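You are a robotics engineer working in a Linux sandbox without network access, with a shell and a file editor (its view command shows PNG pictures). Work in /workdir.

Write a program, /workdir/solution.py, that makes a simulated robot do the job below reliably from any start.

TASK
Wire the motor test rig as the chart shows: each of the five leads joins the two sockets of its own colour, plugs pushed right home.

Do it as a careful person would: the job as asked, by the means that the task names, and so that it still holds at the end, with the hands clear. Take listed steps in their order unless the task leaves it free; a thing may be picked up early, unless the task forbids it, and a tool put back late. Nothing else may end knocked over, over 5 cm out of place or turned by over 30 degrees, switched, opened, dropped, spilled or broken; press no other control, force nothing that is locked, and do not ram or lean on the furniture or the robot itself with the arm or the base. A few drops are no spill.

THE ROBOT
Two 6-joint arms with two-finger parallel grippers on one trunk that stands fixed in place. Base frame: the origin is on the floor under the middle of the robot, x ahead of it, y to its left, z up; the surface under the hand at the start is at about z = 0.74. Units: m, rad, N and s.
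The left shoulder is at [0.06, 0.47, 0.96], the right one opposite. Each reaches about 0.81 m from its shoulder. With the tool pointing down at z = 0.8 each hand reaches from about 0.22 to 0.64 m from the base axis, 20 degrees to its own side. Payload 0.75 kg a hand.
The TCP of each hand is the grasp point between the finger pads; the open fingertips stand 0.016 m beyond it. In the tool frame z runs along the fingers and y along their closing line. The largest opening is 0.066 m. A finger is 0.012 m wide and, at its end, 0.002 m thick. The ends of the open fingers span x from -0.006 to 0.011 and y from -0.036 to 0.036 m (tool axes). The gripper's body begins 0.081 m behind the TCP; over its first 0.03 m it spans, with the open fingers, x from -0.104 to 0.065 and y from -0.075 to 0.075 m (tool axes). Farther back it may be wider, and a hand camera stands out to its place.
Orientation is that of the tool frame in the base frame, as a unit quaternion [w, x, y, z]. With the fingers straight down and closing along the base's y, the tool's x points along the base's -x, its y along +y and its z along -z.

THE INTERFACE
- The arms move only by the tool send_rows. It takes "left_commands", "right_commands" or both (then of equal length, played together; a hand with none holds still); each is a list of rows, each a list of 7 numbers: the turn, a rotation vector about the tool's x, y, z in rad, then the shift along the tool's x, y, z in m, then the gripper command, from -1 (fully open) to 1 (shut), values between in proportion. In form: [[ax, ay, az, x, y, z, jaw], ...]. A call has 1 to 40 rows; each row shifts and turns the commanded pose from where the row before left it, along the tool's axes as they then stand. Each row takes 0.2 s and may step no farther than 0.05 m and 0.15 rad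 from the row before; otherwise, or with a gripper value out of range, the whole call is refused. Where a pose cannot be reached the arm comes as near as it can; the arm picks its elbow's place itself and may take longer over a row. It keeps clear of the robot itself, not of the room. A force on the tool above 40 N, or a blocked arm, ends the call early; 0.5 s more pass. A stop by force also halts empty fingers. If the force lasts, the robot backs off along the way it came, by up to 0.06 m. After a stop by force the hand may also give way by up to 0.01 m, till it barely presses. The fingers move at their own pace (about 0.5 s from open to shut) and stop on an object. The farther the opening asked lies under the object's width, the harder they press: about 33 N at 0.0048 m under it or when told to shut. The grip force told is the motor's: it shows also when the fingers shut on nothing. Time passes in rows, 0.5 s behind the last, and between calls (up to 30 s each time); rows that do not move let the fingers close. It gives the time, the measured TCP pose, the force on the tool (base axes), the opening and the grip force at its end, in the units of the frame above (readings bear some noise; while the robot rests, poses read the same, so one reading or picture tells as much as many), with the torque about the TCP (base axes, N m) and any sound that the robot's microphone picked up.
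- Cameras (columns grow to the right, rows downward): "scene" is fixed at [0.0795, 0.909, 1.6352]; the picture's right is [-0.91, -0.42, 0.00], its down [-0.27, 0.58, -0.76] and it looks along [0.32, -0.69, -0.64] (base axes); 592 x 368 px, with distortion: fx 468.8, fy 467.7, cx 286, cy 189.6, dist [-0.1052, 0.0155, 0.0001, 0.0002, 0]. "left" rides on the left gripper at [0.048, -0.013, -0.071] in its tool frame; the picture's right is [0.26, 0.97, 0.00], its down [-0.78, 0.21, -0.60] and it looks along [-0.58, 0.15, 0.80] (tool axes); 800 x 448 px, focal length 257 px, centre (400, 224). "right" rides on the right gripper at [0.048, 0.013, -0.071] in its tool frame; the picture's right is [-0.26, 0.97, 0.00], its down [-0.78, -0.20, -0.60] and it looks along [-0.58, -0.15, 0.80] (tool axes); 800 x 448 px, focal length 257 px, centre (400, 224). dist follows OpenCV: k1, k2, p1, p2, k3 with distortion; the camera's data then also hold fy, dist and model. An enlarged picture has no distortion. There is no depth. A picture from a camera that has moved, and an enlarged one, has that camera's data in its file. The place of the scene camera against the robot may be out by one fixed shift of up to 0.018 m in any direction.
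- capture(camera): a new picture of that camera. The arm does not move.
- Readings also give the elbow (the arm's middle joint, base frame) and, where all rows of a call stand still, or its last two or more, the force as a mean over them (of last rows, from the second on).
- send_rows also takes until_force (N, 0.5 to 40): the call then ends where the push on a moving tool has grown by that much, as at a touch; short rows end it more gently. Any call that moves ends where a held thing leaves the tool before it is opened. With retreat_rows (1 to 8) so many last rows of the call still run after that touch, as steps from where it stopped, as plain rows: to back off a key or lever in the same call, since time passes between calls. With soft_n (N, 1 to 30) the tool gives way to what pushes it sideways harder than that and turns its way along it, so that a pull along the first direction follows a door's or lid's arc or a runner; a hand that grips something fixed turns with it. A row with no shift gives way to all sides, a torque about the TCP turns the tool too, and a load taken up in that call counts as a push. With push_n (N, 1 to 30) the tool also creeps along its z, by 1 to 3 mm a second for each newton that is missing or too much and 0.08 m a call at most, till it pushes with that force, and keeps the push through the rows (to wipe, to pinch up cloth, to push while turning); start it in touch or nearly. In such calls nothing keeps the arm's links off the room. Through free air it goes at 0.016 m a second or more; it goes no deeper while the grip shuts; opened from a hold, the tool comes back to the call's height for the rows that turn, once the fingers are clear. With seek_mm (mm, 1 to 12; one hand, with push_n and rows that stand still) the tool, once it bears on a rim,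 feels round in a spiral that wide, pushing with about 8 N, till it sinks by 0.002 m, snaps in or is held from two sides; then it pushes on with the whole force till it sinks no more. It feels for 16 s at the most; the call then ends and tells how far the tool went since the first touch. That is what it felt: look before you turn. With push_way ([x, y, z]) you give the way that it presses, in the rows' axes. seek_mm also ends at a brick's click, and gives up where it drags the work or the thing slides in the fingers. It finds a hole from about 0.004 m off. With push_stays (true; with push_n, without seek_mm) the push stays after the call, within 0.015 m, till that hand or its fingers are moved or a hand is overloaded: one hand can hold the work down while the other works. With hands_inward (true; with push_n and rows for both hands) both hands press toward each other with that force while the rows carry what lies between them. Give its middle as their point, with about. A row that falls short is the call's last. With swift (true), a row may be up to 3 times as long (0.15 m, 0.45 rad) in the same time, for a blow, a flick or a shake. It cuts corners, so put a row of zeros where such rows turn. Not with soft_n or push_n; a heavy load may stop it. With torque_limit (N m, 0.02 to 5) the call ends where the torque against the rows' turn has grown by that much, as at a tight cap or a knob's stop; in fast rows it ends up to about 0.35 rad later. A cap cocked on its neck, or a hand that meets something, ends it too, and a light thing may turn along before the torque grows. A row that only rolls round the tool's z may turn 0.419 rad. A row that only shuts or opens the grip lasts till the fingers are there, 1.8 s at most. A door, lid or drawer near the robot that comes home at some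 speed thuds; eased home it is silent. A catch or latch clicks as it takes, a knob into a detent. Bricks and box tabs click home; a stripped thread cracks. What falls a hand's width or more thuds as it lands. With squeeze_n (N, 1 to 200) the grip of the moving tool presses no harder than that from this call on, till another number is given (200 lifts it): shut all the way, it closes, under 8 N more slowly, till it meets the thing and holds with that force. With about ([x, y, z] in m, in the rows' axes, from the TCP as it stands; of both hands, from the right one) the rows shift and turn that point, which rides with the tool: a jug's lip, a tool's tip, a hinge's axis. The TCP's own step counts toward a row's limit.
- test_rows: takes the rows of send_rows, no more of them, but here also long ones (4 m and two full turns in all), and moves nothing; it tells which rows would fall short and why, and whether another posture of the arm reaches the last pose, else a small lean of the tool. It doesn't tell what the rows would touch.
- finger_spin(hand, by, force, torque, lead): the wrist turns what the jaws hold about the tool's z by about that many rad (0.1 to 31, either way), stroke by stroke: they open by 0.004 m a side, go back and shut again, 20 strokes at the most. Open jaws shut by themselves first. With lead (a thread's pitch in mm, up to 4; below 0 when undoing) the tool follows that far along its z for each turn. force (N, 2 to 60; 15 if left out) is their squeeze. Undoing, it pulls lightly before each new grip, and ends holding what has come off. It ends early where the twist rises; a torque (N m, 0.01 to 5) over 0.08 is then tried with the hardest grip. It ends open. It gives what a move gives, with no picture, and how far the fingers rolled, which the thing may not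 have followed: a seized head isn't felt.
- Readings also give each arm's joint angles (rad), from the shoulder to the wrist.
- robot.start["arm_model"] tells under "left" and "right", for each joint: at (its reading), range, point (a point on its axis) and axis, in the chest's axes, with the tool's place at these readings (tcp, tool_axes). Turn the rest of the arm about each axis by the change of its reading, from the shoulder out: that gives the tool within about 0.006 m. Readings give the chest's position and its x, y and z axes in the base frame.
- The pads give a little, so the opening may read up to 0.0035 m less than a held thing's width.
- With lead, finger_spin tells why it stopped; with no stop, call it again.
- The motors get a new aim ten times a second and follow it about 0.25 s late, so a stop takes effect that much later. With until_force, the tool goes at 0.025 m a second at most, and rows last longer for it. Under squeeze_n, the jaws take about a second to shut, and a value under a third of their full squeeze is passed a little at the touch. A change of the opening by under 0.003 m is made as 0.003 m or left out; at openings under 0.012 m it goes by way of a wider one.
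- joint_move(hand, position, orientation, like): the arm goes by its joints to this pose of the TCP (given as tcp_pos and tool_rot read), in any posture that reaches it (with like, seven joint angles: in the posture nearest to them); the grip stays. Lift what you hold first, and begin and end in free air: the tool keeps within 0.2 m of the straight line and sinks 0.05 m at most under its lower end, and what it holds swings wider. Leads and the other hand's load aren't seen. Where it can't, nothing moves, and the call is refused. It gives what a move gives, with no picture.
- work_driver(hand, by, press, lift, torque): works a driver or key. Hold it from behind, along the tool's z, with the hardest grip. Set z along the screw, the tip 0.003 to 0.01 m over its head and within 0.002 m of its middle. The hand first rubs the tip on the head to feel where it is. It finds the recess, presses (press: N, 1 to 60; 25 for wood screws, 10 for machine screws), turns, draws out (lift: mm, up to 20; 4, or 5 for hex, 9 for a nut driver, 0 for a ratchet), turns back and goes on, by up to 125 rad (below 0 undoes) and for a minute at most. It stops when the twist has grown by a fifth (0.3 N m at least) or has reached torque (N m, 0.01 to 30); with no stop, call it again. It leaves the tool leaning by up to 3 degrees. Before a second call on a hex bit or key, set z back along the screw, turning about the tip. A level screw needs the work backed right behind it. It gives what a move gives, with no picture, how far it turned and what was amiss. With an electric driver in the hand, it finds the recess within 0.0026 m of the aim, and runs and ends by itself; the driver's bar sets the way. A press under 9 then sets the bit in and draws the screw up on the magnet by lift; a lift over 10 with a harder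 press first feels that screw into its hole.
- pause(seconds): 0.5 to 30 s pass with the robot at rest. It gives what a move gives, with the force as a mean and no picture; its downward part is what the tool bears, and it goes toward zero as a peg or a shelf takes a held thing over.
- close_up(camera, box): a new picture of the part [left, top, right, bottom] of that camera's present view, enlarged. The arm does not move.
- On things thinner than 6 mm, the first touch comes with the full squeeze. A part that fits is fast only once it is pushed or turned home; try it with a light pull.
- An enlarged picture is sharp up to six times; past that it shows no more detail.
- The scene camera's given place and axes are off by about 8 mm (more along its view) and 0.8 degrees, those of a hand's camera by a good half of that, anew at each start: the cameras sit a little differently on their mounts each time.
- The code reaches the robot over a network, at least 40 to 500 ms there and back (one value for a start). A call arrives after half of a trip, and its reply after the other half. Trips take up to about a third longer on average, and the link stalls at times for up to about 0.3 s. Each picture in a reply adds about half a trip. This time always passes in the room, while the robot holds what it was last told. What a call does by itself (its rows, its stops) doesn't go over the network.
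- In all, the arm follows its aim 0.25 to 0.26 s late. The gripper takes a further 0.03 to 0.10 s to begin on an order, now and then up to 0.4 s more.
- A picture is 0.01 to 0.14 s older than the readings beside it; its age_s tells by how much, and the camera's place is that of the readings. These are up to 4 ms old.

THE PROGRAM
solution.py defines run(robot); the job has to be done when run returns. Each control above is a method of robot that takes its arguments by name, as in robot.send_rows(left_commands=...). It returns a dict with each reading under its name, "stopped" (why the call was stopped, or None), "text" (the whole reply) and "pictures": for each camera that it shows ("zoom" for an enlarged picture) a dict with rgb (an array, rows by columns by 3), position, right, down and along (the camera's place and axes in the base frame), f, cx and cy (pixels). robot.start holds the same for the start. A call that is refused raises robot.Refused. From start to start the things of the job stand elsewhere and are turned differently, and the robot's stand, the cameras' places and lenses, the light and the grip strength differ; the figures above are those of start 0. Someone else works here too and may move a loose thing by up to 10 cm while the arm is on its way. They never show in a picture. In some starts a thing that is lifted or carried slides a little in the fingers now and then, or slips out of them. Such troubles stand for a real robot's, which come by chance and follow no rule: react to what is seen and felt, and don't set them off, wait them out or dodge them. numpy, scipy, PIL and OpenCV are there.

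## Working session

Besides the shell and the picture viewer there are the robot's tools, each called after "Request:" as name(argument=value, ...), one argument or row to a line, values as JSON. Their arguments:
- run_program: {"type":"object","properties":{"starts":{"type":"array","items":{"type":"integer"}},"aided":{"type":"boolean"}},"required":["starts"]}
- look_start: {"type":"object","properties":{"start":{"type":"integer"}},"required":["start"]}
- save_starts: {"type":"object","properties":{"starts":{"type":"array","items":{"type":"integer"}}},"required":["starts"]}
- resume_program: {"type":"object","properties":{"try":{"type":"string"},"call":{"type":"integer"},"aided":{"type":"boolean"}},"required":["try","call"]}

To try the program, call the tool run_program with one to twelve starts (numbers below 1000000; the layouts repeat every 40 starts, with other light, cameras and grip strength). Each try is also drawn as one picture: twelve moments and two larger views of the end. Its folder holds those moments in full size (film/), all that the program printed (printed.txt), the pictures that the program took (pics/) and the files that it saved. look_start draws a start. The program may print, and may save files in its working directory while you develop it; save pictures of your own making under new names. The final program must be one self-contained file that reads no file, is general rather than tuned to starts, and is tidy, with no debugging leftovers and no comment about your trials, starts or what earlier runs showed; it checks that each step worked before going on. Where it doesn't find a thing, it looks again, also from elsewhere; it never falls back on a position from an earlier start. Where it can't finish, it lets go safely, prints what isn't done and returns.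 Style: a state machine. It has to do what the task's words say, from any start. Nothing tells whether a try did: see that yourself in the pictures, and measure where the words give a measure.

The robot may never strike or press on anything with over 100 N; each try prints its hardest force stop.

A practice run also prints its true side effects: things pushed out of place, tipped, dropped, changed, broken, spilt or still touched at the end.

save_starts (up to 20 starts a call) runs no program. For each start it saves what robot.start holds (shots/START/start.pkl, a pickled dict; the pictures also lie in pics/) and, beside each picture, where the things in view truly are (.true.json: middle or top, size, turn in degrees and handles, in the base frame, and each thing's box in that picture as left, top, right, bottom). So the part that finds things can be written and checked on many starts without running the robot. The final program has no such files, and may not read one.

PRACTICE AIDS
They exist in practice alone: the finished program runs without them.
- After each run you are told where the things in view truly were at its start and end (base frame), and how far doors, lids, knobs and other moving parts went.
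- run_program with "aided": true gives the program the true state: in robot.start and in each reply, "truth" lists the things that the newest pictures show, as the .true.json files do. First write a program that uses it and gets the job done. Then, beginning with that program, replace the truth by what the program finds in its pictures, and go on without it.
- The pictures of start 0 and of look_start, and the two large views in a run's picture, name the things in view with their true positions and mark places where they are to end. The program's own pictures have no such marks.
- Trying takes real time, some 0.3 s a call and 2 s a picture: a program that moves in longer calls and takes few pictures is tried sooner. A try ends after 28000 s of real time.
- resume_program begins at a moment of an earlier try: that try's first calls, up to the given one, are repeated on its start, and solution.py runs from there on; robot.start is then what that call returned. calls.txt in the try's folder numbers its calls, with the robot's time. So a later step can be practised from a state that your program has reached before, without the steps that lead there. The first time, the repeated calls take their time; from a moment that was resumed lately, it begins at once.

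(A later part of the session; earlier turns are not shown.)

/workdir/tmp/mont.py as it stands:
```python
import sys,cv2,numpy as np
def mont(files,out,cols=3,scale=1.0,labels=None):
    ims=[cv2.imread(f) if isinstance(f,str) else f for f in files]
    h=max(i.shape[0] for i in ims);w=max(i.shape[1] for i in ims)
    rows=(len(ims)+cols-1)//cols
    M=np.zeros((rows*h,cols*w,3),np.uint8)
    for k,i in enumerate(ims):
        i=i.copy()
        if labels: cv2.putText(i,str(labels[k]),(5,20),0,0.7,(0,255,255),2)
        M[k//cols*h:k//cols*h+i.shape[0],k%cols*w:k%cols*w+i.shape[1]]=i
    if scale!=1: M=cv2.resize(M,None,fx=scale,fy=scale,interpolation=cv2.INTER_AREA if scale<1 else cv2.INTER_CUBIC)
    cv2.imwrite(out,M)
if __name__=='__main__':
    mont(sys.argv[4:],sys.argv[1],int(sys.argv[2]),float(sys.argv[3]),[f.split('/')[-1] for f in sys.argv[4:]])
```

```bash
cd /workdir; cat > tmp/st.py <<'E'
import json,glob,numpy as np,pickle
names=set()
for s in range(30):
    T={}
    for f in glob.glob(f'shots/{s}/pics/*.true.json'):
        for t in json.load(open(f))['things']:
            names.add(t['name'])
            T[(t['name'],tuple(t['centre']))]=t
    P=[t for t in T.values() if 'plug' in t['name']]
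    P.sort(key=lambda t:(t['name'],-t['centre'][1]))
    st=pickle.load(open(f'shots/{s}/start.pkl','rb'))
    if s<12: print(s,' '.join(f"{t['name'][:3]}({t['centre'][0]:.2f},{t['centre'][1]:.2f},{(t['yaw']+90)%180-90:.0f})" for t in P))
    C=np.array([t['centre'] for t in P]); Y=np.array([(t['yaw']+90)%180-90 for t in P])
    print(s,len(P),C.min(0),C.max(0),Y.min(),Y.max(),np.round(st['arm_model']['left']['point'][1],3),st['chest position'],[t['centre'] for t in T.values() if 'tray' in t['name']])
print(names)
E
python3 tmp/st.py
```

```text
0 bla(0.40,0.32,18) bla(0.51,-0.01,20) blu(0.28,0.27,6) blu(0.31,-0.07,5) gre(0.42,0.06,3) gre(0.44,-0.27,4) red(0.33,0.21,0) red(0.36,-0.12,-10) yel(0.40,0.22,9) yel(0.47,-0.11,47)
0 10 [ 0.285 -0.274  0.745] [0.508 0.315 0.745] -10.0 47.0 [0.06 0.47 0.  ] [0.0001, 0.0001, 0.9601] [[0.5, -0.425, 0.751]]
1 bla(0.41,0.21,7) bla(0.49,-0.12,-77) blu(0.27,0.07,5) blu(0.29,-0.27,4) gre(0.46,0.09,2) gre(0.48,-0.25,4) red(0.29,0.20,-2) red(0.31,-0.13,6) yel(0.35,0.14,11) yel(0.42,-0.19,14)
1 10 [ 0.269 -0.269  0.745] [0.487 0.206 0.746] -77.0 14.0 [0.06 0.47 0.  ] [-0.0, -0.0002, 0.9598] []
2 bla(0.52,0.29,-15) bla(0.44,-0.04,-13) blu(0.34,0.18,-1) blu(0.33,-0.16,75) gre(0.41,0.12,0) gre(0.41,-0.21,1) red(0.38,0.13,-8) red(0.37,-0.21,0) yel(0.51,0.10,-8) yel(0.47,-0.24,-5)
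2 10 [ 0.329 -0.236  0.745] [0.517 0.288 0.745] -15.0 75.0 [0.06 0.47 0.  ] [-0.0, 0.0001, 0.9599] []
3 bla(0.43,0.27,-4) bla(0.40,-0.07,-1) blu(0.29,0.16,-7) blu(0.25,-0.17,-72) gre(0.48,0.02,0) gre(0.48,-0.32,1) red(0.34,0.25,-10) red(0.32,-0.09,-2) yel(0.40,0.10,-71) yel(0.44,-0.24,13)
3 10 [ 0.25  -0.319  0.745] [0.485 0.266 0.746] -72.0 13.0 [0.06 0.47 0.  ] [0.0001, -0.0001, 0.9601] []
4 bla(0.37,0.27,3) bla(0.41,-0.07,9) blu(0.25,0.28,-1) blu(0.22,-0.06,5) gre(0.33,0.30,-2) gre(0.31,-0.04,-1) red(0.26,0.14,71) red(0.25,-0.18,8) yel(0.42,0.14,55) yel(0.37,-0.20,-2)
4 10 [ 0.222 -0.197  0.745] [0.416 0.298 0.746] -2.0 71.0 [0.06 0.47 0.  ] [0.0001, -0.0, 0.9602] []
5 bla(0.39,0.26,0) bla(0.39,-0.08,2) blu(0.28,0.07,1) blu(0.28,-0.27,0) gre(0.36,0.07,-7) gre(0.32,-0.27,-6) red(0.33,0.21,-9) red(0.31,-0.12,-1) yel(0.42,0.16,-22) yel(0.39,-0.18,-43)
5 10 [ 0.275 -0.269  0.745] [0.418 0.261 0.745] -43.0 2.0 [0.06 0.47 0.  ] [0.0, 0.0, 0.96] []
6 bla(0.46,0.12,-15) bla(0.38,-0.20,-14) blu(0.28,-0.02,-3) blu(0.26,-0.35,-3) gre(0.48,-0.07,-40) gre(0.40,-0.40,-12) red(0.31,0.00,-2) red(0.33,-0.33,6) yel(0.46,0.01,1) yel(0.48,-0.32,5)
6 10 [ 0.258 -0.398  0.745] [0.476 0.122 0.746] -40.0 6.0 [0.06 0.47 0.  ] [0.0, 0.0, 0.96] [[0.45, -0.575, 0.751]]
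7 bla(0.45,0.09,-5) bla(0.41,-0.25,-9) blu(0.29,-0.03,-1) blu(0.36,-0.36,-6) gre(0.52,-0.01,84) gre(0.41,-0.33,-10) red(0.38,0.05,-8) red(0.31,-0.28,-21) yel(0.52,0.08,-8) yel(0.49,-0.26,55)
7 10 [ 0.292 -0.359  0.745] [0.523 0.087 0.746] -21.0 84.0 [0.06 0.47 0.  ] [-0.0, 0.0001, 0.9601] []
8 bla(0.44,0.08,-1) bla(0.44,-0.26,0) blu(0.34,0.06,-7) blu(0.29,-0.28,-7) gre(0.39,0.06,0) gre(0.39,-0.28,1) red(0.37,0.22,-6) red(0.37,-0.12,2) yel(0.51,-0.03,-7) yel(0.48,-0.36,-4)
8 10 [ 0.294 -0.362  0.745] [0.514 0.22  0.745] -7.0 2.0 [0.06 0.47 0.  ] [-0.0, 0.0, 0.96] []
9 bla(0.33,0.09,6) bla(0.38,-0.25,9) blu(0.24,0.15,5) blu(0.27,-0.19,5) gre(0.35,0.01,-29) gre(0.32,-0.32,-5) red(0.46,-0.04,-16) red(0.40,-0.37,-8) yel(0.38,0.13,5) yel(0.42,-0.20,8)
9 10 [ 0.239 -0.368  0.745] [0.457 0.149 0.746] -29.0 9.0 [0.06 0.47 0.  ] [0.0, -0.0001, 0.9601] []
10 bla(0.40,0.17,-5) bla(0.38,-0.16,-4) blu(0.29,0.05,-7) blu(0.24,-0.28,-8) gre(0.36,0.05,1) gre(0.37,-0.28,3) red(0.46,0.16,-84) red(0.45,-0.18,25) yel(0.44,0.06,-7) yel(0.42,-0.28,0)
10 10 [ 0.245 -0.284  0.745] [0.459 0.173 0.745] -84.0 25.0 [0.06 0.47 0.  ] [-0.0001, 0.0, 0.96] []
11 bla(0.40,0.10,0) bla(0.40,-0.24,2) blu(0.26,0.12,-2) blu(0.24,-0.22,44) gre(0.46,0.15,3) gre(0.48,-0.18,11) red(0.32,0.06,-5) red(0.32,-0.28,3) yel(0.47,0.08,-8) yel(0.47,-0.26,-31)
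11 10 [ 0.241 -0.278  0.745] [0.476 0.154 0.745] -31.0 44.0 [0.06 0.47 0.  ] [-0.0001, -0.0001, 0.9601] []
12 10 [ 0.277 -0.137  0.745] [0.442 0.393 0.746] -45.0 29.0 [0.06 0.47 0.  ] [-0.0001, 0.0, 0.9599] []
13 10 [ 0.227 -0.217  0.745] [0.463 0.219 0.745] -26.0 84.0 [0.06 0.47 0.  ] [0.0, 0.0001, 0.96] []
14 10 [ 0.312 -0.286  0.745] [0.486 0.283 0.745] -86.0 6.0 [0.06 0.47 0.  ] [0.0, 0.0001, 0.96] []
15 10 [ 0.329 -0.234  0.745] [0.539 0.316 0.746] -5.0 16.0 [0.06 0.47 0.  ] [0.0, -0.0001, 0.96] []
16 10 [ 0.306 -0.209  0.745] [0.529 0.287 0.746] -44.0 28.0 [0.06 0.47 0.  ] [0.0002, -0.0002, 0.96] [[0.5, -0.425, 0.751]]
17 10 [ 0.326 -0.385  0.745] [0.527 0.106 0.745] -15.0 1.0 [0.06 0.47 0.  ] [-0.0001, 0.0001, 0.96] []
18 10 [ 0.306 -0.316  0.745] [0.521 0.234 0.745] -59.0 7.0 [0.06 0.47 0.  ] [-0.0001, 0.0001, 0.96] []
19 10 [ 0.236 -0.311  0.745] [0.481 0.215 0.745] -14.0 24.0 [0.06 0.47 0.  ] [-0.0001, -0.0, 0.96] []
20 10 [ 0.266 -0.205  0.745] [0.489 0.375 0.745] -10.0 6.0 [0.06 0.47 0.  ] [0.0002, 0.0001, 0.9599] []
21 10 [ 0.322 -0.365  0.745] [0.514 0.192 0.745] -28.0 20.0 [0.06 0.47 0.  ] [-0.0001, 0.0001, 0.9599] []
22 10 [ 0.229 -0.207  0.745] [0.482 0.283 0.745] -73.0 7.0 [0.06 0.47 0.  ] [-0.0, -0.0001, 0.9599] []
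23 10 [ 0.268 -0.278  0.745] [0.461 0.274 0.745] -15.0 19.0 [0.06 0.47 0.  ] [-0.0001, -0.0001, 0.9601] []
24 10 [ 0.305 -0.265  0.745] [0.524 0.358 0.745] -11.0 58.0 [0.06 0.47 0.  ] [0.0003, -0.0001, 0.96] [[0.5, -0.425, 0.751]]
25 10 [ 0.283 -0.229  0.745] [0.466 0.301 0.745] -10.0 7.0 [0.06 0.47 0.  ] [0.0001, 0.0, 0.9601] [[0.45, -0.425, 0.751]]
26 10 [ 0.243 -0.332  0.745] [0.441 0.258 0.745] -13.0 11.0 [0.06 0.47 0.  ] [-0.0, 0.0001, 0.96] [[0.4, -0.525, 0.751]]
27 8 [ 0.198 -0.323  0.745] [0.417 0.188 0.746] -79.0 79.0 [0.06 0.47 0.  ] [-0.0, -0.0, 0.9601] []
28 10 [ 0.34  -0.286  0.745] [0.531 0.249 0.746] -80.0 49.0 [0.06 0.47 0.  ] [0.0001, -0.0001, 0.9599] []
29 10 [ 0.302 -0.125  0.745] [0.51  0.385 0.745] -10.0 37.0 [0.06 0.47 0.  ] [0.0, -0.0001, 0.96] [[0.5, -0.375, 0.751]]
{'black plug', 'blue lead', 'red plug', 'green lead', 'wiring chart', 'black lead', 'scrap tray', 'yellow lead', 'blue plug', 'red lead', 'yellow plug', 'green plug'}
```

```bash
cd /workdir; cat > solution.py <<'E'
import numpy as np, pickle, time, os
from scipy.spatial.transform import Rotation as Rot

def q2R(q): return Rot.from_quat([q[1],q[2],q[3],q[0]]).as_matrix()
DOWN=np.diag([-1.,1,-1])
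def pose(r,h): return np.array(r[h+'_tcp_pos']),q2R(r[h+'_tool_rot'])
def rows(p0,R0,p1,R1,jaw,step=0.03,astep=0.12):
    rv=Rot.from_matrix(R0.T@R1).as_rotvec()
    n=int(max(1,np.ceil(np.linalg.norm(p1-p0)/step),np.ceil(np.linalg.norm(rv)/astep)))
    out=[];R=R0
    for i in range(n):
        out.append(list(rv/n)+list(R.T@(p1-p0)/n)+[jaw]); R=R@Rot.from_rotvec(rv/n).as_matrix()
    return [[float(x) for x in r] for r in out]
def run(robot):
    print(os.getcwd(),os.listdir('.'),[m for m in dir(robot) if not m.startswith('_')])
    r=robot.start
    print(r.get('truth'))
    cmd={h:pose(r,h) for h in('left','right')}
    def go(h,p,R,jaw=-1,**k):
        t=time.time()
        r=robot.send_rows(**{h+'_commands':rows(*cmd[h],np.array(p),R,jaw)},**k)
        cmd[h]=(np.array(p),R)
        q,Q=pose(r,h)
        print(h,p,'err',np.round((q-p)*1000,1),np.round(np.degrees(Rot.from_matrix(Q@R.T).as_rotvec()),2),list(r['pictures']),time.time()-t)
        return r
    def tilt(a,yaw=0): return Rot.from_euler('z',yaw,degrees=True).as_matrix()@Rot.from_euler('y',-a,degrees=True).as_matrix()@DOWN
    r=go('right',[0.30,-0.35,1.0],DOWN)
    print(r['text'])
    r=go('left',[0.45,0.12,0.88],tilt(30))
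    print(r['text'])
    r=robot.capture(camera='left'); print(r['text'])
    r=go('left',[0.48,0.12,0.80],tilt(30))
    r=robot.capture(camera='left')
    r=robot.close_up(camera='left',box=[300,170,500,282]); print(r['text']); print({k:v for k,v in r['pictures']['zoom'].items() if k!='rgb'},r['pictures']['zoom']['rgb'].shape)
    r=go('left',[0.48,0.12,0.80],tilt(30),jaw=0.67)
    r=robot.capture(camera='left')
    r=go('left',[0.48,0.12,0.80],tilt(30),jaw=1)
    r=robot.capture(camera='left')
    r=go('left',[0.45,0.0,0.82],tilt(45))
    r=robot.capture(camera='left')
    r=go('left',[0.30,0.40,1.0],DOWN)
    r=robot.capture(camera='scene')
    r=robot.close_up(camera='scene',box=[170,120,370,320]); print(r['text'])
    r=go('right',[0.47,-0.12,0.82],tilt(30))
    r=robot.capture(camera='right')
E
```

```text
(no output)
```

Request:
run_program(
  starts=[0],
  aided=true,
)

```text
start 0: the program ran to its end; ended at 20 s after 17 calls; force stops 0; side effects: none; picture: runs/004_start0/film.png
truly, at the start (base frame, m): blue lead middle [0.299, 0.099, 0.742]; blue plug middle [0.285, 0.267, 0.745], turned 6.0 degrees; blue plug middle [0.314, -0.07, 0.745], turned 5.0 degrees; red lead middle [0.344, 0.046, 0.742]; red plug middle [0.325, 0.214, 0.745], turned -180.0 degrees; red plug middle [0.363, -0.122, 0.745], turned -10.0 degrees; green lead middle [0.431, -0.106, 0.742]; green plug middle [0.422, 0.063, 0.745], turned -177.0 degrees; green plug middle [0.44, -0.274, 0.745], turned 4.0 degrees; black lead middle [0.453, 0.155, 0.742]; black plug middle [0.4, 0.315, 0.745], turned -162.0 degrees; black plug middle [0.508, -0.005, 0.745], turned 20.0 degrees; yellow lead middle [0.435, 0.052, 0.742]; yellow plug middle [0.404,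 0.218, 0.745], turned -171.0 degrees; yellow plug middle [0.466, -0.114, 0.745], turned 47.0 degrees; scrap tray middle [0.5, -0.425, 0.751], turned -90.0 degrees
truly, at the end (base frame, m): blue lead middle [0.299, 0.099, 0.742]; blue plug middle [0.285, 0.267, 0.745], turned 6.0 degrees; blue plug middle [0.314, -0.07, 0.745], turned 5.0 degrees; red lead middle [0.344, 0.046, 0.742]; red plug middle [0.325, 0.214, 0.745], turned -180.0 degrees; green lead middle [0.431, -0.106, 0.742]; green plug middle [0.422, 0.063, 0.745], turned -177.0 degrees; green plug middle [0.44, -0.274, 0.745], turned 4.0 degrees; black lead middle [0.453, 0.155, 0.742]; black plug middle [0.4, 0.315, 0.745], turned -162.0 degrees; black plug middle [0.508, -0.005, 0.745], turned 20.0 degrees; yellow lead middle [0.435, 0.052, 0.742]; yellow plug middle [0.466, -0.114, 0.745], turned 47.0 degrees; wiring chart middle [0.747, -0.028, 0.873], turned -89.0 degrees; scrap tray middle [0.5, -0.425, 0.751], turned -90.0 degrees; clutch nut middle [0.36, -0.52, 0.746], turned -90.0 degrees
.0518]
left_tool_rot: [-0.009, 0.001, 1.0, 0.007]
left_ft_force: [-0.7, 0.6, -1.5]
left_ft_torque: [-0.05, -0.05, -0.06]
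left_gripper_width: 0.0659
left_gripper_force: 0.0
left_joint angles: [0.707, 0.124, 0.0, 1.442, 0.002, 1.597, 0.703]
left_elbow: [0.133, 0.4069, 1.25]
right_tcp_pos: [0.3011, -0.3486, 0.9997]
right_tool_rot: [-0.003, 0.002, 1.0, 0.003]
right_ft_force: [5.6, 3.5, 2.1]
right_ft_torque: [-0.11, 0.1, -0.08]
right_gripper_width: 0.0659
right_gripper_force: 0.1
right_joint angles: [0.461, -0.269, 0.0, 2.061, 0.007, 1.354, 0.463]
right_elbow: [0.0399, -0.4801, 1.2651]
right joints allow a turn about the tool's z of: [2.618, -3.491]
chest position: [0.0001, 0.0001, 0.9601]
chest axes: [[1.0, 0.0, 0.0], [0.0, 1.0, 0.0], [0.0, 0.0, 1.0]]
left [0.45, 0.12, 0.88] err [-0.9  4.1  0.8] [0.27 0.57 0.31] [] 1.0330629348754883
clock: 4.6
left_tcp_pos: [0.4491, 0.1241, 0.8808]
left_tool_rot: [0.254, -0.002, 0.967, 0.003]
left_ft_force: [-4.3, 7.1, 1.1]
left_ft_torque: [0.04, 0.07, 0.01]
left_gripper_width: 0.0659
left_gripper_force: 0.0
left_joint angles: [0.873, 0.475, 0.0, 1.599, -0.555, 0.806, 1.213]
left_elbow: [0.1819, 0.324, 1.199]
right_tcp_pos: [0.3004, -0.3488, 0.9993]
right_tool_rot: [-0.003, 0.001, 1.0, 0.003]
right_ft_force: [5.7, 3.4, 2.5]
right_ft_torque: [-0.1, 0.05, -0.1]
right_gripper_width: 0.0659
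right_gripper_force: 0.1
right_joint angles: [0.461, -0.271, 0.0, 2.063, 0.009, 1.353, 0.461]
right_elbow: [0.0399, -0.4801, 1.2651]
left joints allow a turn about the tool's z of: [4.189, -1.745]
chest position: [0.0001, 0.0001, 0.9601]
chest axes: [[1.0, 0.0, 0.0], [0.0, 1.0, 0.0], [0.0, 0.0, 1.0]]
taken
left [0.48, 0.12, 0.8] err [-3.5  0.   0.8] [ 0.39  0.45 -0.13] [] 0.7310314178466797
4.00 times; it has an f, cx and cy of its own
{'position': array([0.4005, 0.1071, 0.8386]), 'right': array([-0.2185,  0.9681, -0.1225]), 'down': array([0.3817, 0.2003, 0.9023]), 'along': array([ 0.8981,  0.1504, -0.4133]), 'f': 1028.1, 'cx': 400.0, 'cy': 216.0, 'age_s': 0.092} (448, 800, 3)
left [0.48, 0.12, 0.8] err [-1.9 -0.6  0.6] [ 0.03  0.34 -0.11] [] 0.6475632190704346
left [0.48, 0.12, 0.8] err [-1.6 -0.6  1. ] [ 0.03  0.34 -0.11] [] 0.5160987377166748
left [0.45, 0.0, 0.82] err [-0.1  2.6  0. ] [ 0.45  0.33 -0.19] [] 0.87601637840271
left [0.3, 0.4, 1.0] err [-0.1 -1.6 -3.2] [-0.34  0.11  0.11] [] 1.8895726203918457
1.84 times; it has an f, cx and cy of its own
right [0.47, -0.12, 0.82] err [ 0.3 -3.6  0.3] [ 0.07  0.57 -0.69] [] 1.4451327323913574
```

```bash
cd /workdir; ls -R runs/004_start0; head -c 2500 runs/004_start0/printed.txt; cat runs/004_start0/calls.txt
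```

```text
runs/004_start0:
calls.txt
film
film.png
pics
printed.txt
solution.py

runs/004_start0/film:
00_0s.png
01_0s.png
02_6s.png
03_6s.png
04_6s.png
05_12s.png
06_12s.png
07_16s.png
08_16s.png
09_16s.png
10_20s.png
11_20s.png

runs/004_start0/pics:
000_left.json
000_left.png
000_right.json
000_right.png
000_scene.json
000_scene.png
003_left.json
003_left.png
006_left.json
006_left.png
007_zoom.json
007_zoom.png
009_left.json
009_left.png
011_left.json
011_left.png
014_left.json
014_left.png
016_scene.json
016_scene.png
017_zoom.json
017_zoom.png
019_right.json
019_right.png
/workdir/runs/004_start0 ['.link', 'solution.py', 'printed.txt', 'pics'] ['Refused', 'start']
[{'name': 'blue lead', 'centre': [0.299, 0.099, 0.742], 'corners': [[0.287, 0.242, 0.745], [0.312, -0.045, 0.745], [0.312, -0.045, 0.745], [0.287, 0.242, 0.745]], 'top_z': 0.745}, {'name': 'blue plug', 'centre': [0.285, 0.267, 0.745], 'size': [0.011, 0.011, 0.054], 'yaw': 6.0, 'tilt': 90, 'foot_top_z': [0.74, 0.751]}, {'name': 'blue plug', 'centre': [0.314, -0.07, 0.745], 'size': [0.011, 0.011, 0.054], 'yaw': 5.0, 'tilt': 90, 'foot_top_z': [0.74, 0.751]}, {'name': 'red lead', 'centre': [0.344, 0.046, 0.742], 'corners': [[0.328, 0.189, 0.745], [0.36, -0.097, 0.745], [0.36, -0.097, 0.745], [0.328, 0.189, 0.745]], 'top_z': 0.745}, {'name': 'red plug', 'centre': [0.325, 0.214, 0.745], 'size': [0.011, 0.011, 0.054], 'yaw': -180.0, 'tilt': 90, 'foot_top_z': [0.74, 0.751]}, {'name': 'red plug', 'centre': [0.363, -0.122, 0.745], 'size': [0.011, 0.011, 0.054], 'yaw': -10.0, 'tilt': 90, 'foot_top_z': [0.74, 0.751]}, {'name': 'green lead', 'centre': [0.431, -0.106, 0.742], 'corners': [[0.424, 0.038, 0.745], [0.439, -0.249, 0.745], [0.439, -0.249, 0.745], [0.424, 0.038, 0.745]], 'top_z': 0.745}, {'name': 'green plug',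 'centre': [0.422, 0.063, 0.745], 'size': [0.011, 0.011, 0.054], 'yaw': -177.0, 'tilt': 90, 'foot_top_z': [0.74, 0.751]}, {'name': 'green plug', 'centre': [0.44, -0.274, 0.745], 'size': [0.011, 0.011, 0.054], 'yaw': 4.0, 'tilt': 90, 'foot_top_z': [0.74, 0.751]}, {'name': 'black lead', 'centre': [0.453, 0.155, 0.742], 'corners': [[0.408, 0.291, 0.745], [0.5, 0.019, 0.745], [0.5, 0.019, 0.745], [0.408, 0.291, 0.745]], 'top_z': 0.745}, {'name': 'black plug', 'centre': [0.4, 0.315, 0.745], 'size': [0.011, 0.011, 0.054], 'yaw': -162.0, 'tilt': 90, 'foot_top_z': [0.74, 0.751]}, {'name': 'black plug', 'centre': [0.508, -0.005, 0.745], 'size': [0.011, 0.011, 0.054], 'yaw': 20.0, 'tilt': 90, 'foot_top_z': [0.74, 0.751]}, {'name': 'yellow lead', 'centre': [0.435, 0.052, 0.742], 'corners': [[0.409, 0.194, 0.745], [0.461, -0.09, 0.745], [0.461, -0.09, 0.745], [0.409, 0.194, 0.745]], 'top_z': 0.745}, {'name': 'yellow plug', 'centre': [0.404, 0.218, 0.745], 'size': [0.011, 0.011, 0.054], 'yaw': -171.0, 'tilt': 90, 'foot_top_z': [0.74, 0.751]}, {'name': 'yellow plug', 'centre': [0.466, -0.114, 0.745], 'size': [0.011, 0.011, 0.054], 'yaw': 47.0, 'tilt': 90, 'foot_top_z': [0.74, 0.751]}, {'name': 'scrap tray', 'centre': [0.5, -0.425, 0.751], 'size': [0.1, 0.1, 0.022], 'yaw': -90.1 2.3 s send_rows
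2 4.6 s send_rows
3 4.8 s capture
4 6.2 s send_rows
5 6.5 s capture
6 6.8 s close_up
7 8.2 s send_rows
8 8.4 s capture
9 9.7 s send_rows
10 9.9 s capture
11 11.7 s send_rows
12 11.9 s capture
13 16.0 s send_rows
14 16.2 s capture
15 16.5 s close_up
16 19.8 s send_rows
17 20.0 s capture
```

```bash
cd /workdir/runs/004_start0/pics; python3 /workdir/tmp/mont.py /workdir/tmp/a.png 2 1 003_left.png 006_left.png 007_zoom.png 009_left.png 011_left.png 014_left.png 017_zoom.png 019_right.png
```

```text
(no output)
```

View /workdir/tmp/a.png

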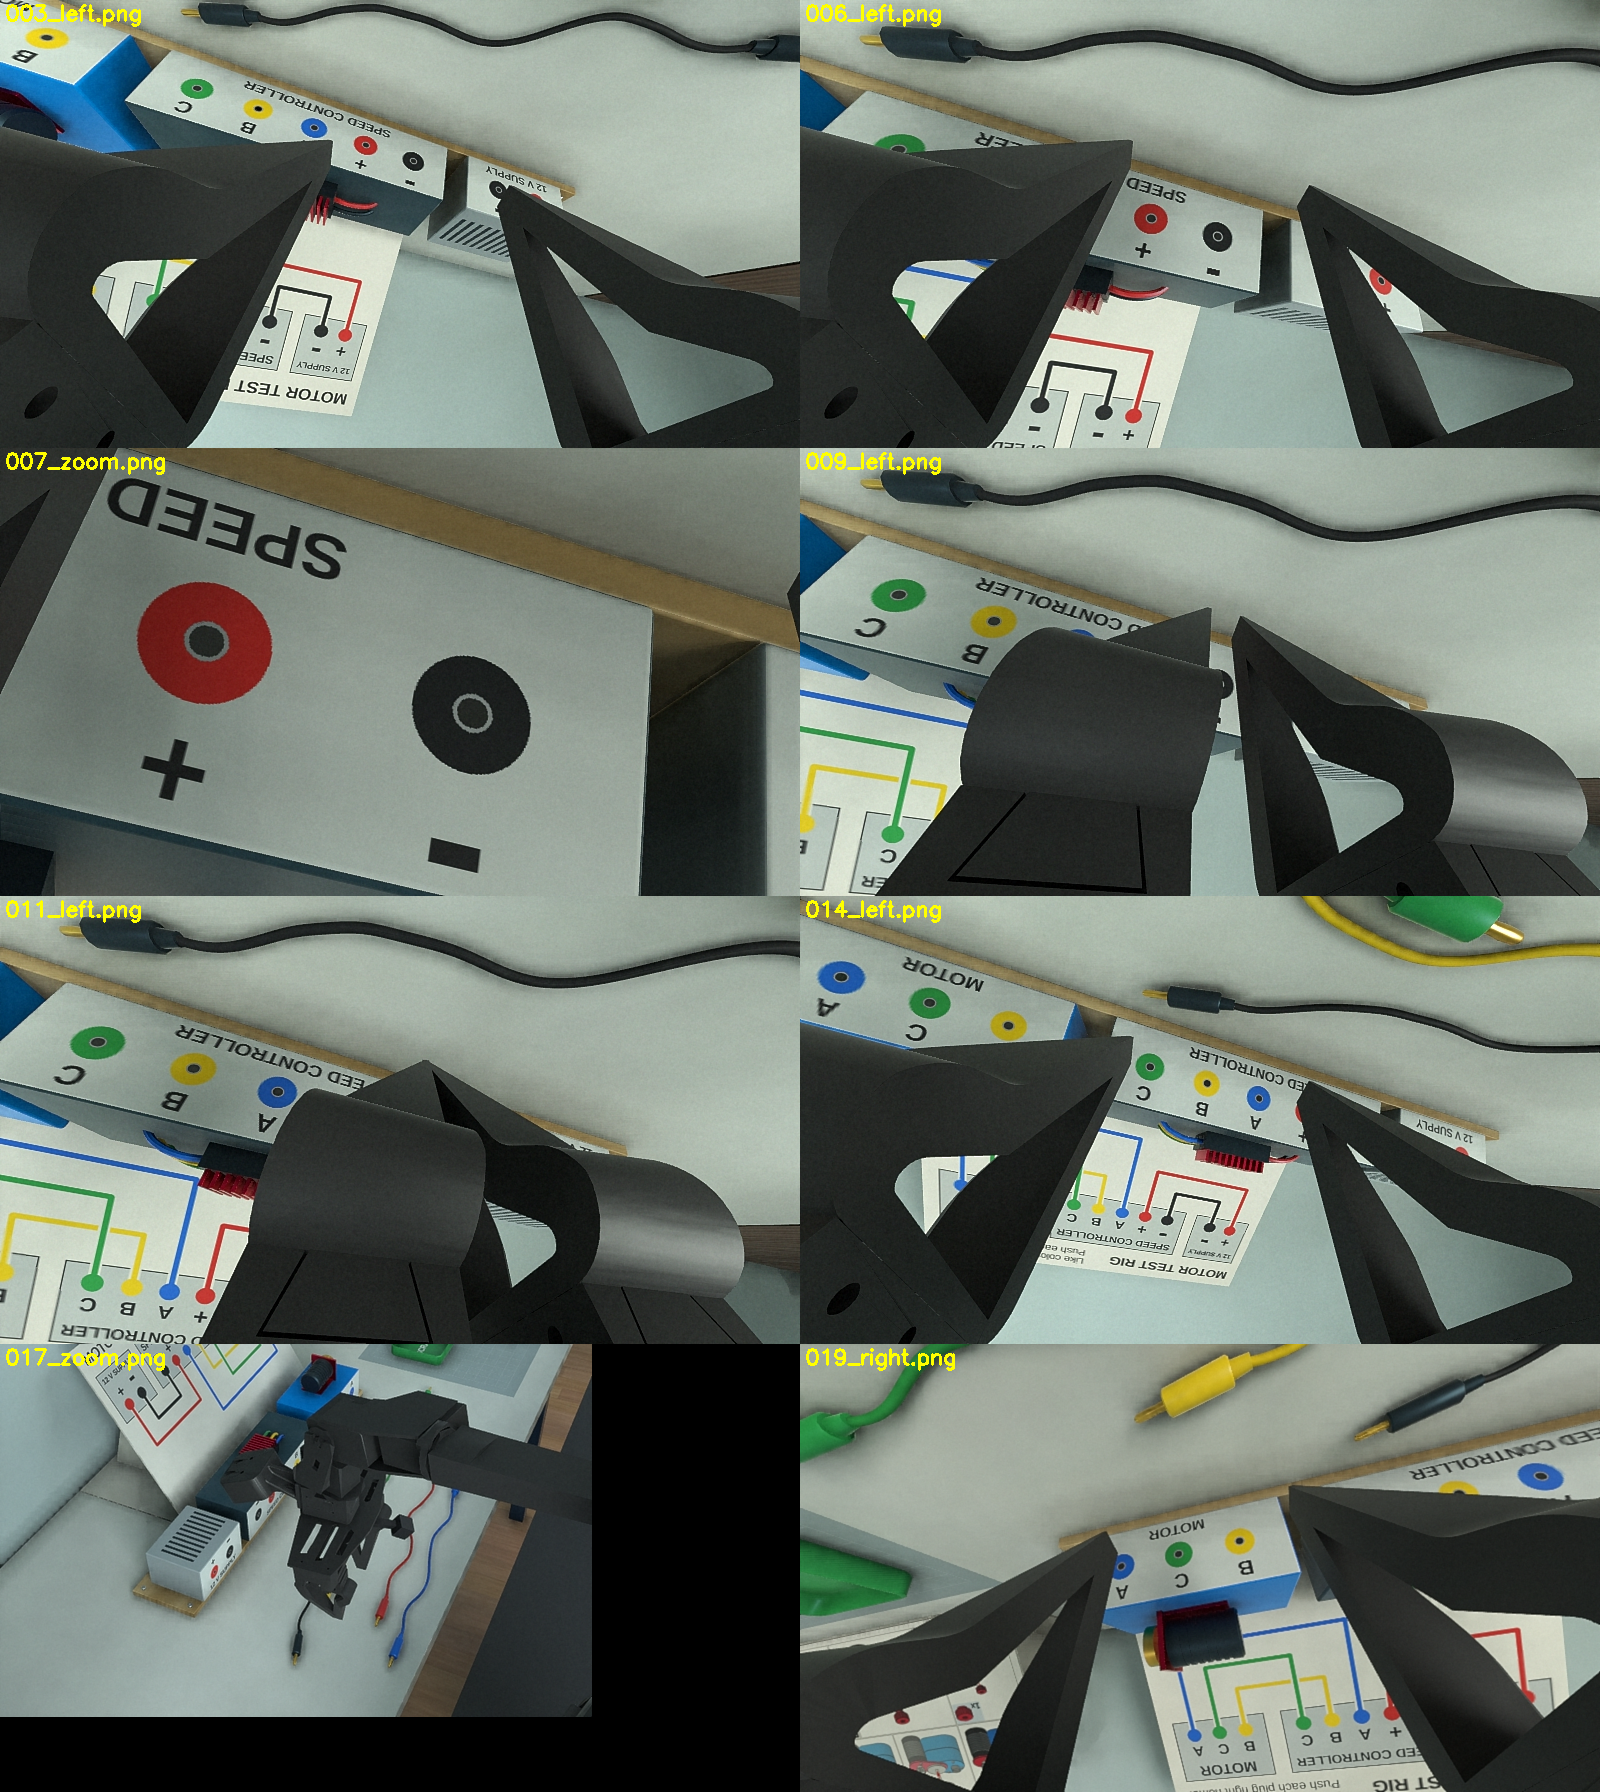

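```bash
cd /workdir; cat > tmp/k0.py <<'E'
import pickle,numpy as np,json,glob
from scipy.spatial.transform import Rotation as Rot
np.set_printoptions(precision=4,suppress=True)
for s in (0,5):
  st=pickle.load(open(f'shots/{s}/start.pkl','rb'))
  for h in('left','right'):
    m=st['arm_model'][h]
    P=np.array(m['point']);A=np.array(m['axis']);tcp=np.array(m['tcp']);T=np.array(m['tool_axes']).T
    for j in range(7):
        if j==2: continue
        R=Rot.from_rotvec(A[j]*-m['at'][j]).as_matrix()
        P[j+1:]=(P[j+1:]-P[j])@R.T+P[j];A[j+1:]=A[j+1:]@R.T;tcp=R@(tcp-P[j])+P[j];T=R@T
    if s==0: print(h,np.c_[P,A],tcp,T,sep='\n')
    else: print(h,tcp)
S=set()
for f in glob.glob('shots/*/pics/*.true.json'):
    for t in json.load(open(f))['things']:
        if 'plug' in t['name']: S.add((tuple(t['size']),tuple(t['foot_top_z']),t['tilt']))
        if 'chart' in t['name']: print(f[6:9],t['centre'],t['yaw'],t['size'],t['tilt'])
print(S)
for s in range(12):
  st=pickle.load(open(f'shots/{s}/start.pkl','rb'))
  for h in('left','right'):
    q=st[h+'_tool_rot'];R=Rot.from_quat(q[1:]+q[:1]).as_matrix();c=st['pictures'][h]
    print(s,h,R.T@(c['position']-st[h+'_tcp_pos']),R.T@c['along'],R.T@c['right'],c['f'],c['cx'],c['cy'],c.get('dist'))
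E
python3 tmp/k0.py
```

```text
left
[[ 0.06    0.47   -0.0481  0.      0.     -1.    ]
 [ 0.06    0.47    0.      0.      1.      0.    ]
 [ 0.06    0.47    0.      0.      0.      0.    ]
 [ 0.1196  0.47    0.3     0.      1.      0.    ]
 [ 0.1196  0.47    0.5    -0.0001  0.     -1.    ]
 [ 0.1197  0.47    0.5999  0.      1.     -0.    ]
 [ 0.1197  0.4701  0.7046  0.     -0.0001 -1.    ]]
[0.1196 0.47   0.7997]
[[ 1.      0.0008 -0.0008]
 [-0.0008  1.      0.0001]
 [ 0.0008 -0.0001  1.    ]]
right
[[ 0.06   -0.47   -0.048   0.      0.      1.    ]
 [ 0.06   -0.47    0.     -0.0001  1.      0.    ]
 [ 0.06   -0.47    0.      0.      0.      0.    ]
 [ 0.1195 -0.47    0.3    -0.0001  1.     -0.    ]
 [ 0.1195 -0.47    0.5001  0.0001 -0.      1.    ]
 [ 0.1195 -0.47    0.6     0.      1.0001  0.    ]
 [ 0.1194 -0.47    0.7049 -0.0001 -0.      1.    ]]
[ 0.1194 -0.47    0.7998]
[[ 1.     -0.0008 -0.0009]
 [ 0.0007  1.     -0.    ]
 [ 0.0009  0.0001  1.    ]]
left [0.1195 0.47   0.7997]
right [ 0.1195 -0.47    0.7998]
3/p [0.695, -0.018, 0.873] -89.0 [0.42, 0.193, 0.265] 0
3/p [0.695, -0.018, 0.873] -89.0 [0.42, 0.193, 0.265] 0
3/p [0.695, -0.018, 0.873] -89.0 [0.42, 0.193, 0.265] 0
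23/ [0.696, 0.008, 0.873] -90.0 [0.42, 0.193, 0.265] 0
23/ [0.696, 0.008, 0.873] -90.0 [0.42, 0.193, 0.265] 0
23/ [0.696, 0.008, 0.873] -90.0 [0.42, 0.193, 0.265] 0
5/p [0.695, -0.01, 0.873] -90.0 [0.42, 0.193, 0.265] 0
5/p [0.695, -0.01, 0.873] -90.0 [0.42, 0.193, 0.265] 0
5/p [0.695, -0.01, 0.873] -90.0 [0.42, 0.193, 0.265] 0
17/ [0.747, -0.069, 0.873] -89.0 [0.42, 0.193, 0.265] 0
17/ [0.747, -0.069, 0.873] -89.0 [0.42, 0.193, 0.265] 0
17/ [0.747, -0.069, 0.873] -89.0 [0.42, 0.193, 0.265] 0
27/ [0.645, -0.086, 0.873] -90.0 [0.42, 0.193, 0.265] 0
27/ [0.645, -0.086, 0.873] -90.0 [0.42, 0.193, 0.265] 0
27/ [0.645, -0.086, 0.873] -90.0 [0.42, 0.193, 0.265] 0
9/p [0.695, -0.11, 0.873] -90.0 [0.42, 0.193, 0.265] 0
9/p [0.695, -0.11, 0.873] -90.0 [0.42, 0.193, 0.265] 0
9/p [0.695, -0.11, 0.873] -90.0 [0.42, 0.193, 0.265] 0
11/ [0.696, -0.098, 0.873] -89.0 [0.42, 0.193, 0.265] 0
11/ [0.696, -0.098, 0.873] -89.0 [0.42, 0.193, 0.265] 0
11/ [0.696, -0.098, 0.873] -89.0 [0.42, 0.193, 0.265] 0
13/ [0.695, -0.01, 0.873] -90.0 [0.42, 0.193, 0.265] 0
13/ [0.695, -0.01, 0.873] -90.0 [0.42, 0.193, 0.265] 0
13/ [0.695, -0.01, 0.873] -90.0 [0.42, 0.193, 0.265] 0
19/ [0.693, -0.009, 0.873] -90.0 [0.42, 0.193, 0.265] 0
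19/ [0.693, -0.009, 0.873] -90.0 [0.42, 0.193, 0.265] 0
19/ [0.693, -0.009, 0.873] -90.0 [0.42, 0.193, 0.265] 0
7/p [0.744, -0.118, 0.873] -89.0 [0.42, 0.193, 0.265] 0
7/p [0.744, -0.118, 0.873] -89.0 [0.42, 0.193, 0.265] 0
7/p [0.744, -0.118, 0.873] -89.0 [0.42, 0.193, 0.265] 0
22/ [0.691, 0.056, 0.873] -90.0 [0.42, 0.193, 0.265] 0
22/ [0.691, 0.056, 0.873] -90.0 [0.42, 0.193, 0.265] 0
22/ [0.691, 0.056, 0.873] -90.0 [0.42, 0.193, 0.265] 0
10/ [0.697, -0.13, 0.873] -90.0 [0.42, 0.193, 0.265] 0
10/ [0.697, -0.13, 0.873] -90.0 [0.42, 0.193, 0.265] 0
10/ [0.697, -0.13, 0.873] -90.0 [0.42, 0.193, 0.265] 0
18/ [0.748, -0.052, 0.873] -91.0 [0.42, 0.193, 0.265] 0
18/ [0.748, -0.052, 0.873] -91.0 [0.42, 0.193, 0.265] 0
18/ [0.748, -0.052, 0.873] -91.0 [0.42, 0.193, 0.265] 0
4/p [0.645, 0.04, 0.873] -90.0 [0.42, 0.193, 0.265] 0
4/p [0.645, 0.04, 0.873] -90.0 [0.42, 0.193, 0.265] 0
4/p [0.645, 0.04, 0.873] -90.0 [0.42, 0.193, 0.265] 0
28/ [0.745, -0.01, 0.873] -90.0 [0.42, 0.193, 0.265] 0
28/ [0.745, -0.01, 0.873] -90.0 [0.42, 0.193, 0.265] 0
28/ [0.745, -0.01, 0.873] -90.0 [0.42, 0.193, 0.265] 0
{((0.011, 0.011, 0.054), (0.739, 0.752), 88), ((0.011, 0.011, 0.054), (0.74, 0.751), 90), ((0.011, 0.011, 0.054), (0.738, 0.753), 90), ((0.011, 0.011, 0.054), (0.74, 0.751), 89), ((0.011, 0.011, 0.054), (0.739, 0.753), 90), ((0.011, 0.011, 0.054), (0.739, 0.753), 89), ((0.011, 0.011, 0.054), (0.74, 0.752), 90), ((0.011, 0.011, 0.054), (0.739, 0.752), 89), ((0.011, 0.011, 0.054), (0.74, 0.752), 89)}
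0 left [ 0.0479 -0.0123 -0.0713] [-0.5759  0.1526  0.8033] [0.2562 0.9666 0.0001] 257.0 400.0 224.0 None
0 right [ 0.0479  0.0127 -0.0707] [-0.5755 -0.1527  0.8034] [-0.2559  0.9667  0.0004] 257.0 400.0 224.0 None
1 left [ 0.0479 -0.013  -0.0713] [-0.5764  0.1519  0.8029] [0.2572 0.9664 0.0019] 257.0 400.0 224.0 None
1 right [ 0.0481  0.0127 -0.0708] [-0.5765 -0.1536  0.8025] [-0.2561  0.9667  0.001 ] 257.0 400.0 224.0 None
2 left [ 0.0483 -0.0127 -0.071 ] [-0.578   0.1516  0.8019] [0.2564 0.9665 0.0022] 257.0 400.0 224.0 None
2 right [ 0.0479  0.0132 -0.0709] [-0.5771 -0.1542  0.8019] [-0.2563  0.9666  0.0013] 257.0 400.0 224.0 None
3 left [ 0.0478 -0.0123 -0.0715] [-0.5768  0.1544  0.8021] [ 0.2573  0.9664 -0.001 ] 257.0 400.0 224.0 None
3 right [ 0.048   0.0127 -0.0708] [-0.5772 -0.1521  0.8022] [-0.2564  0.9666 -0.0013] 257.0 400.0 224.0 None
4 left [ 0.0476 -0.0128 -0.0716] [-0.5763  0.1539  0.8026] [ 0.2563  0.9666 -0.0012] 257.0 400.0 224.0 None
4 right [ 0.0482  0.0122 -0.0709] [-0.5763 -0.1503  0.8034] [-0.2558  0.9667 -0.0027] 257.0 400.0 224.0 None
5 left [ 0.0484 -0.0128 -0.0712] [-0.5764  0.1535  0.8026] [ 0.2564  0.9665 -0.0007] 257.0 400.0 224.0 None
5 right [ 0.0478  0.0129 -0.0707] [-0.5767 -0.1531  0.8024] [-0.255   0.9669  0.0013] 257.0 400.0 224.0 None
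6 left [ 0.0482 -0.0129 -0.0712] [-0.5779  0.1507  0.802 ] [0.2536 0.9673 0.0009] 257.0 400.0 224.0 None
6 right [ 0.0485  0.0127 -0.0708] [-0.5782 -0.1528  0.8015] [-0.2565  0.9666 -0.0008] 257.0 400.0 224.0 None
7 left [ 0.048  -0.0128 -0.0715] [-0.5777  0.1536  0.8017] [ 0.2571  0.9664 -0.    ] 257.0 400.0 224.0 None
7 right [ 0.048   0.0123 -0.0705] [-0.5789 -0.1542  0.8008] [-0.2571  0.9664  0.0004] 257.0 400.0 224.0 None
8 left [ 0.0478 -0.0129 -0.0715] [-0.5772  0.1548  0.8018] [ 0.2577  0.9662 -0.0009] 257.0 400.0 224.0 None
8 right [ 0.0479  0.0126 -0.0708] [-0.5767 -0.1537  0.8024] [-0.2563  0.9666  0.0009] 257.0 400.0 224.0 None
9 left [ 0.0483 -0.0132 -0.0712] [-0.5755  0.1525  0.8034] [0.2572 0.9663 0.0008] 257.0 400.0 224.0 None
9 right [ 0.0481  0.0129 -0.0708] [-0.5755 -0.1539  0.8031] [-0.2554  0.9669  0.0021] 257.0 400.0 224.0 None
10 left [ 0.0485 -0.0128 -0.0714] [-0.5776  0.1525  0.802 ] [0.256  0.9667 0.0006] 257.0 400.0 224.0 None
10 right [ 0.0481  0.0129 -0.0708] [-0.5775 -0.1524  0.802 ] [-0.2554  0.9669 -0.0002] 257.0 400.0 224.0 None
11 left [ 0.048  -0.013  -0.0713] [-0.5775  0.1539  0.8017] [ 0.2569  0.9664 -0.0004] 257.0 400.0 224.0 None
11 right [ 0.0482  0.0134 -0.0706] [-0.5775 -0.1533  0.8018] [-0.2566  0.9664 -0.    ] 257.0 400.0 224.0 None
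```

```bash
cd /workdir; python3 -c "
import sys;sys.path.insert(0,'tmp')
from mont import mont
mont([f'shots/{i}/pics/000_left.png' for i in range(1,13)],'tmp/a.png',3,0.75,list(range(1,13)))
"
```

```text
(no output)
```

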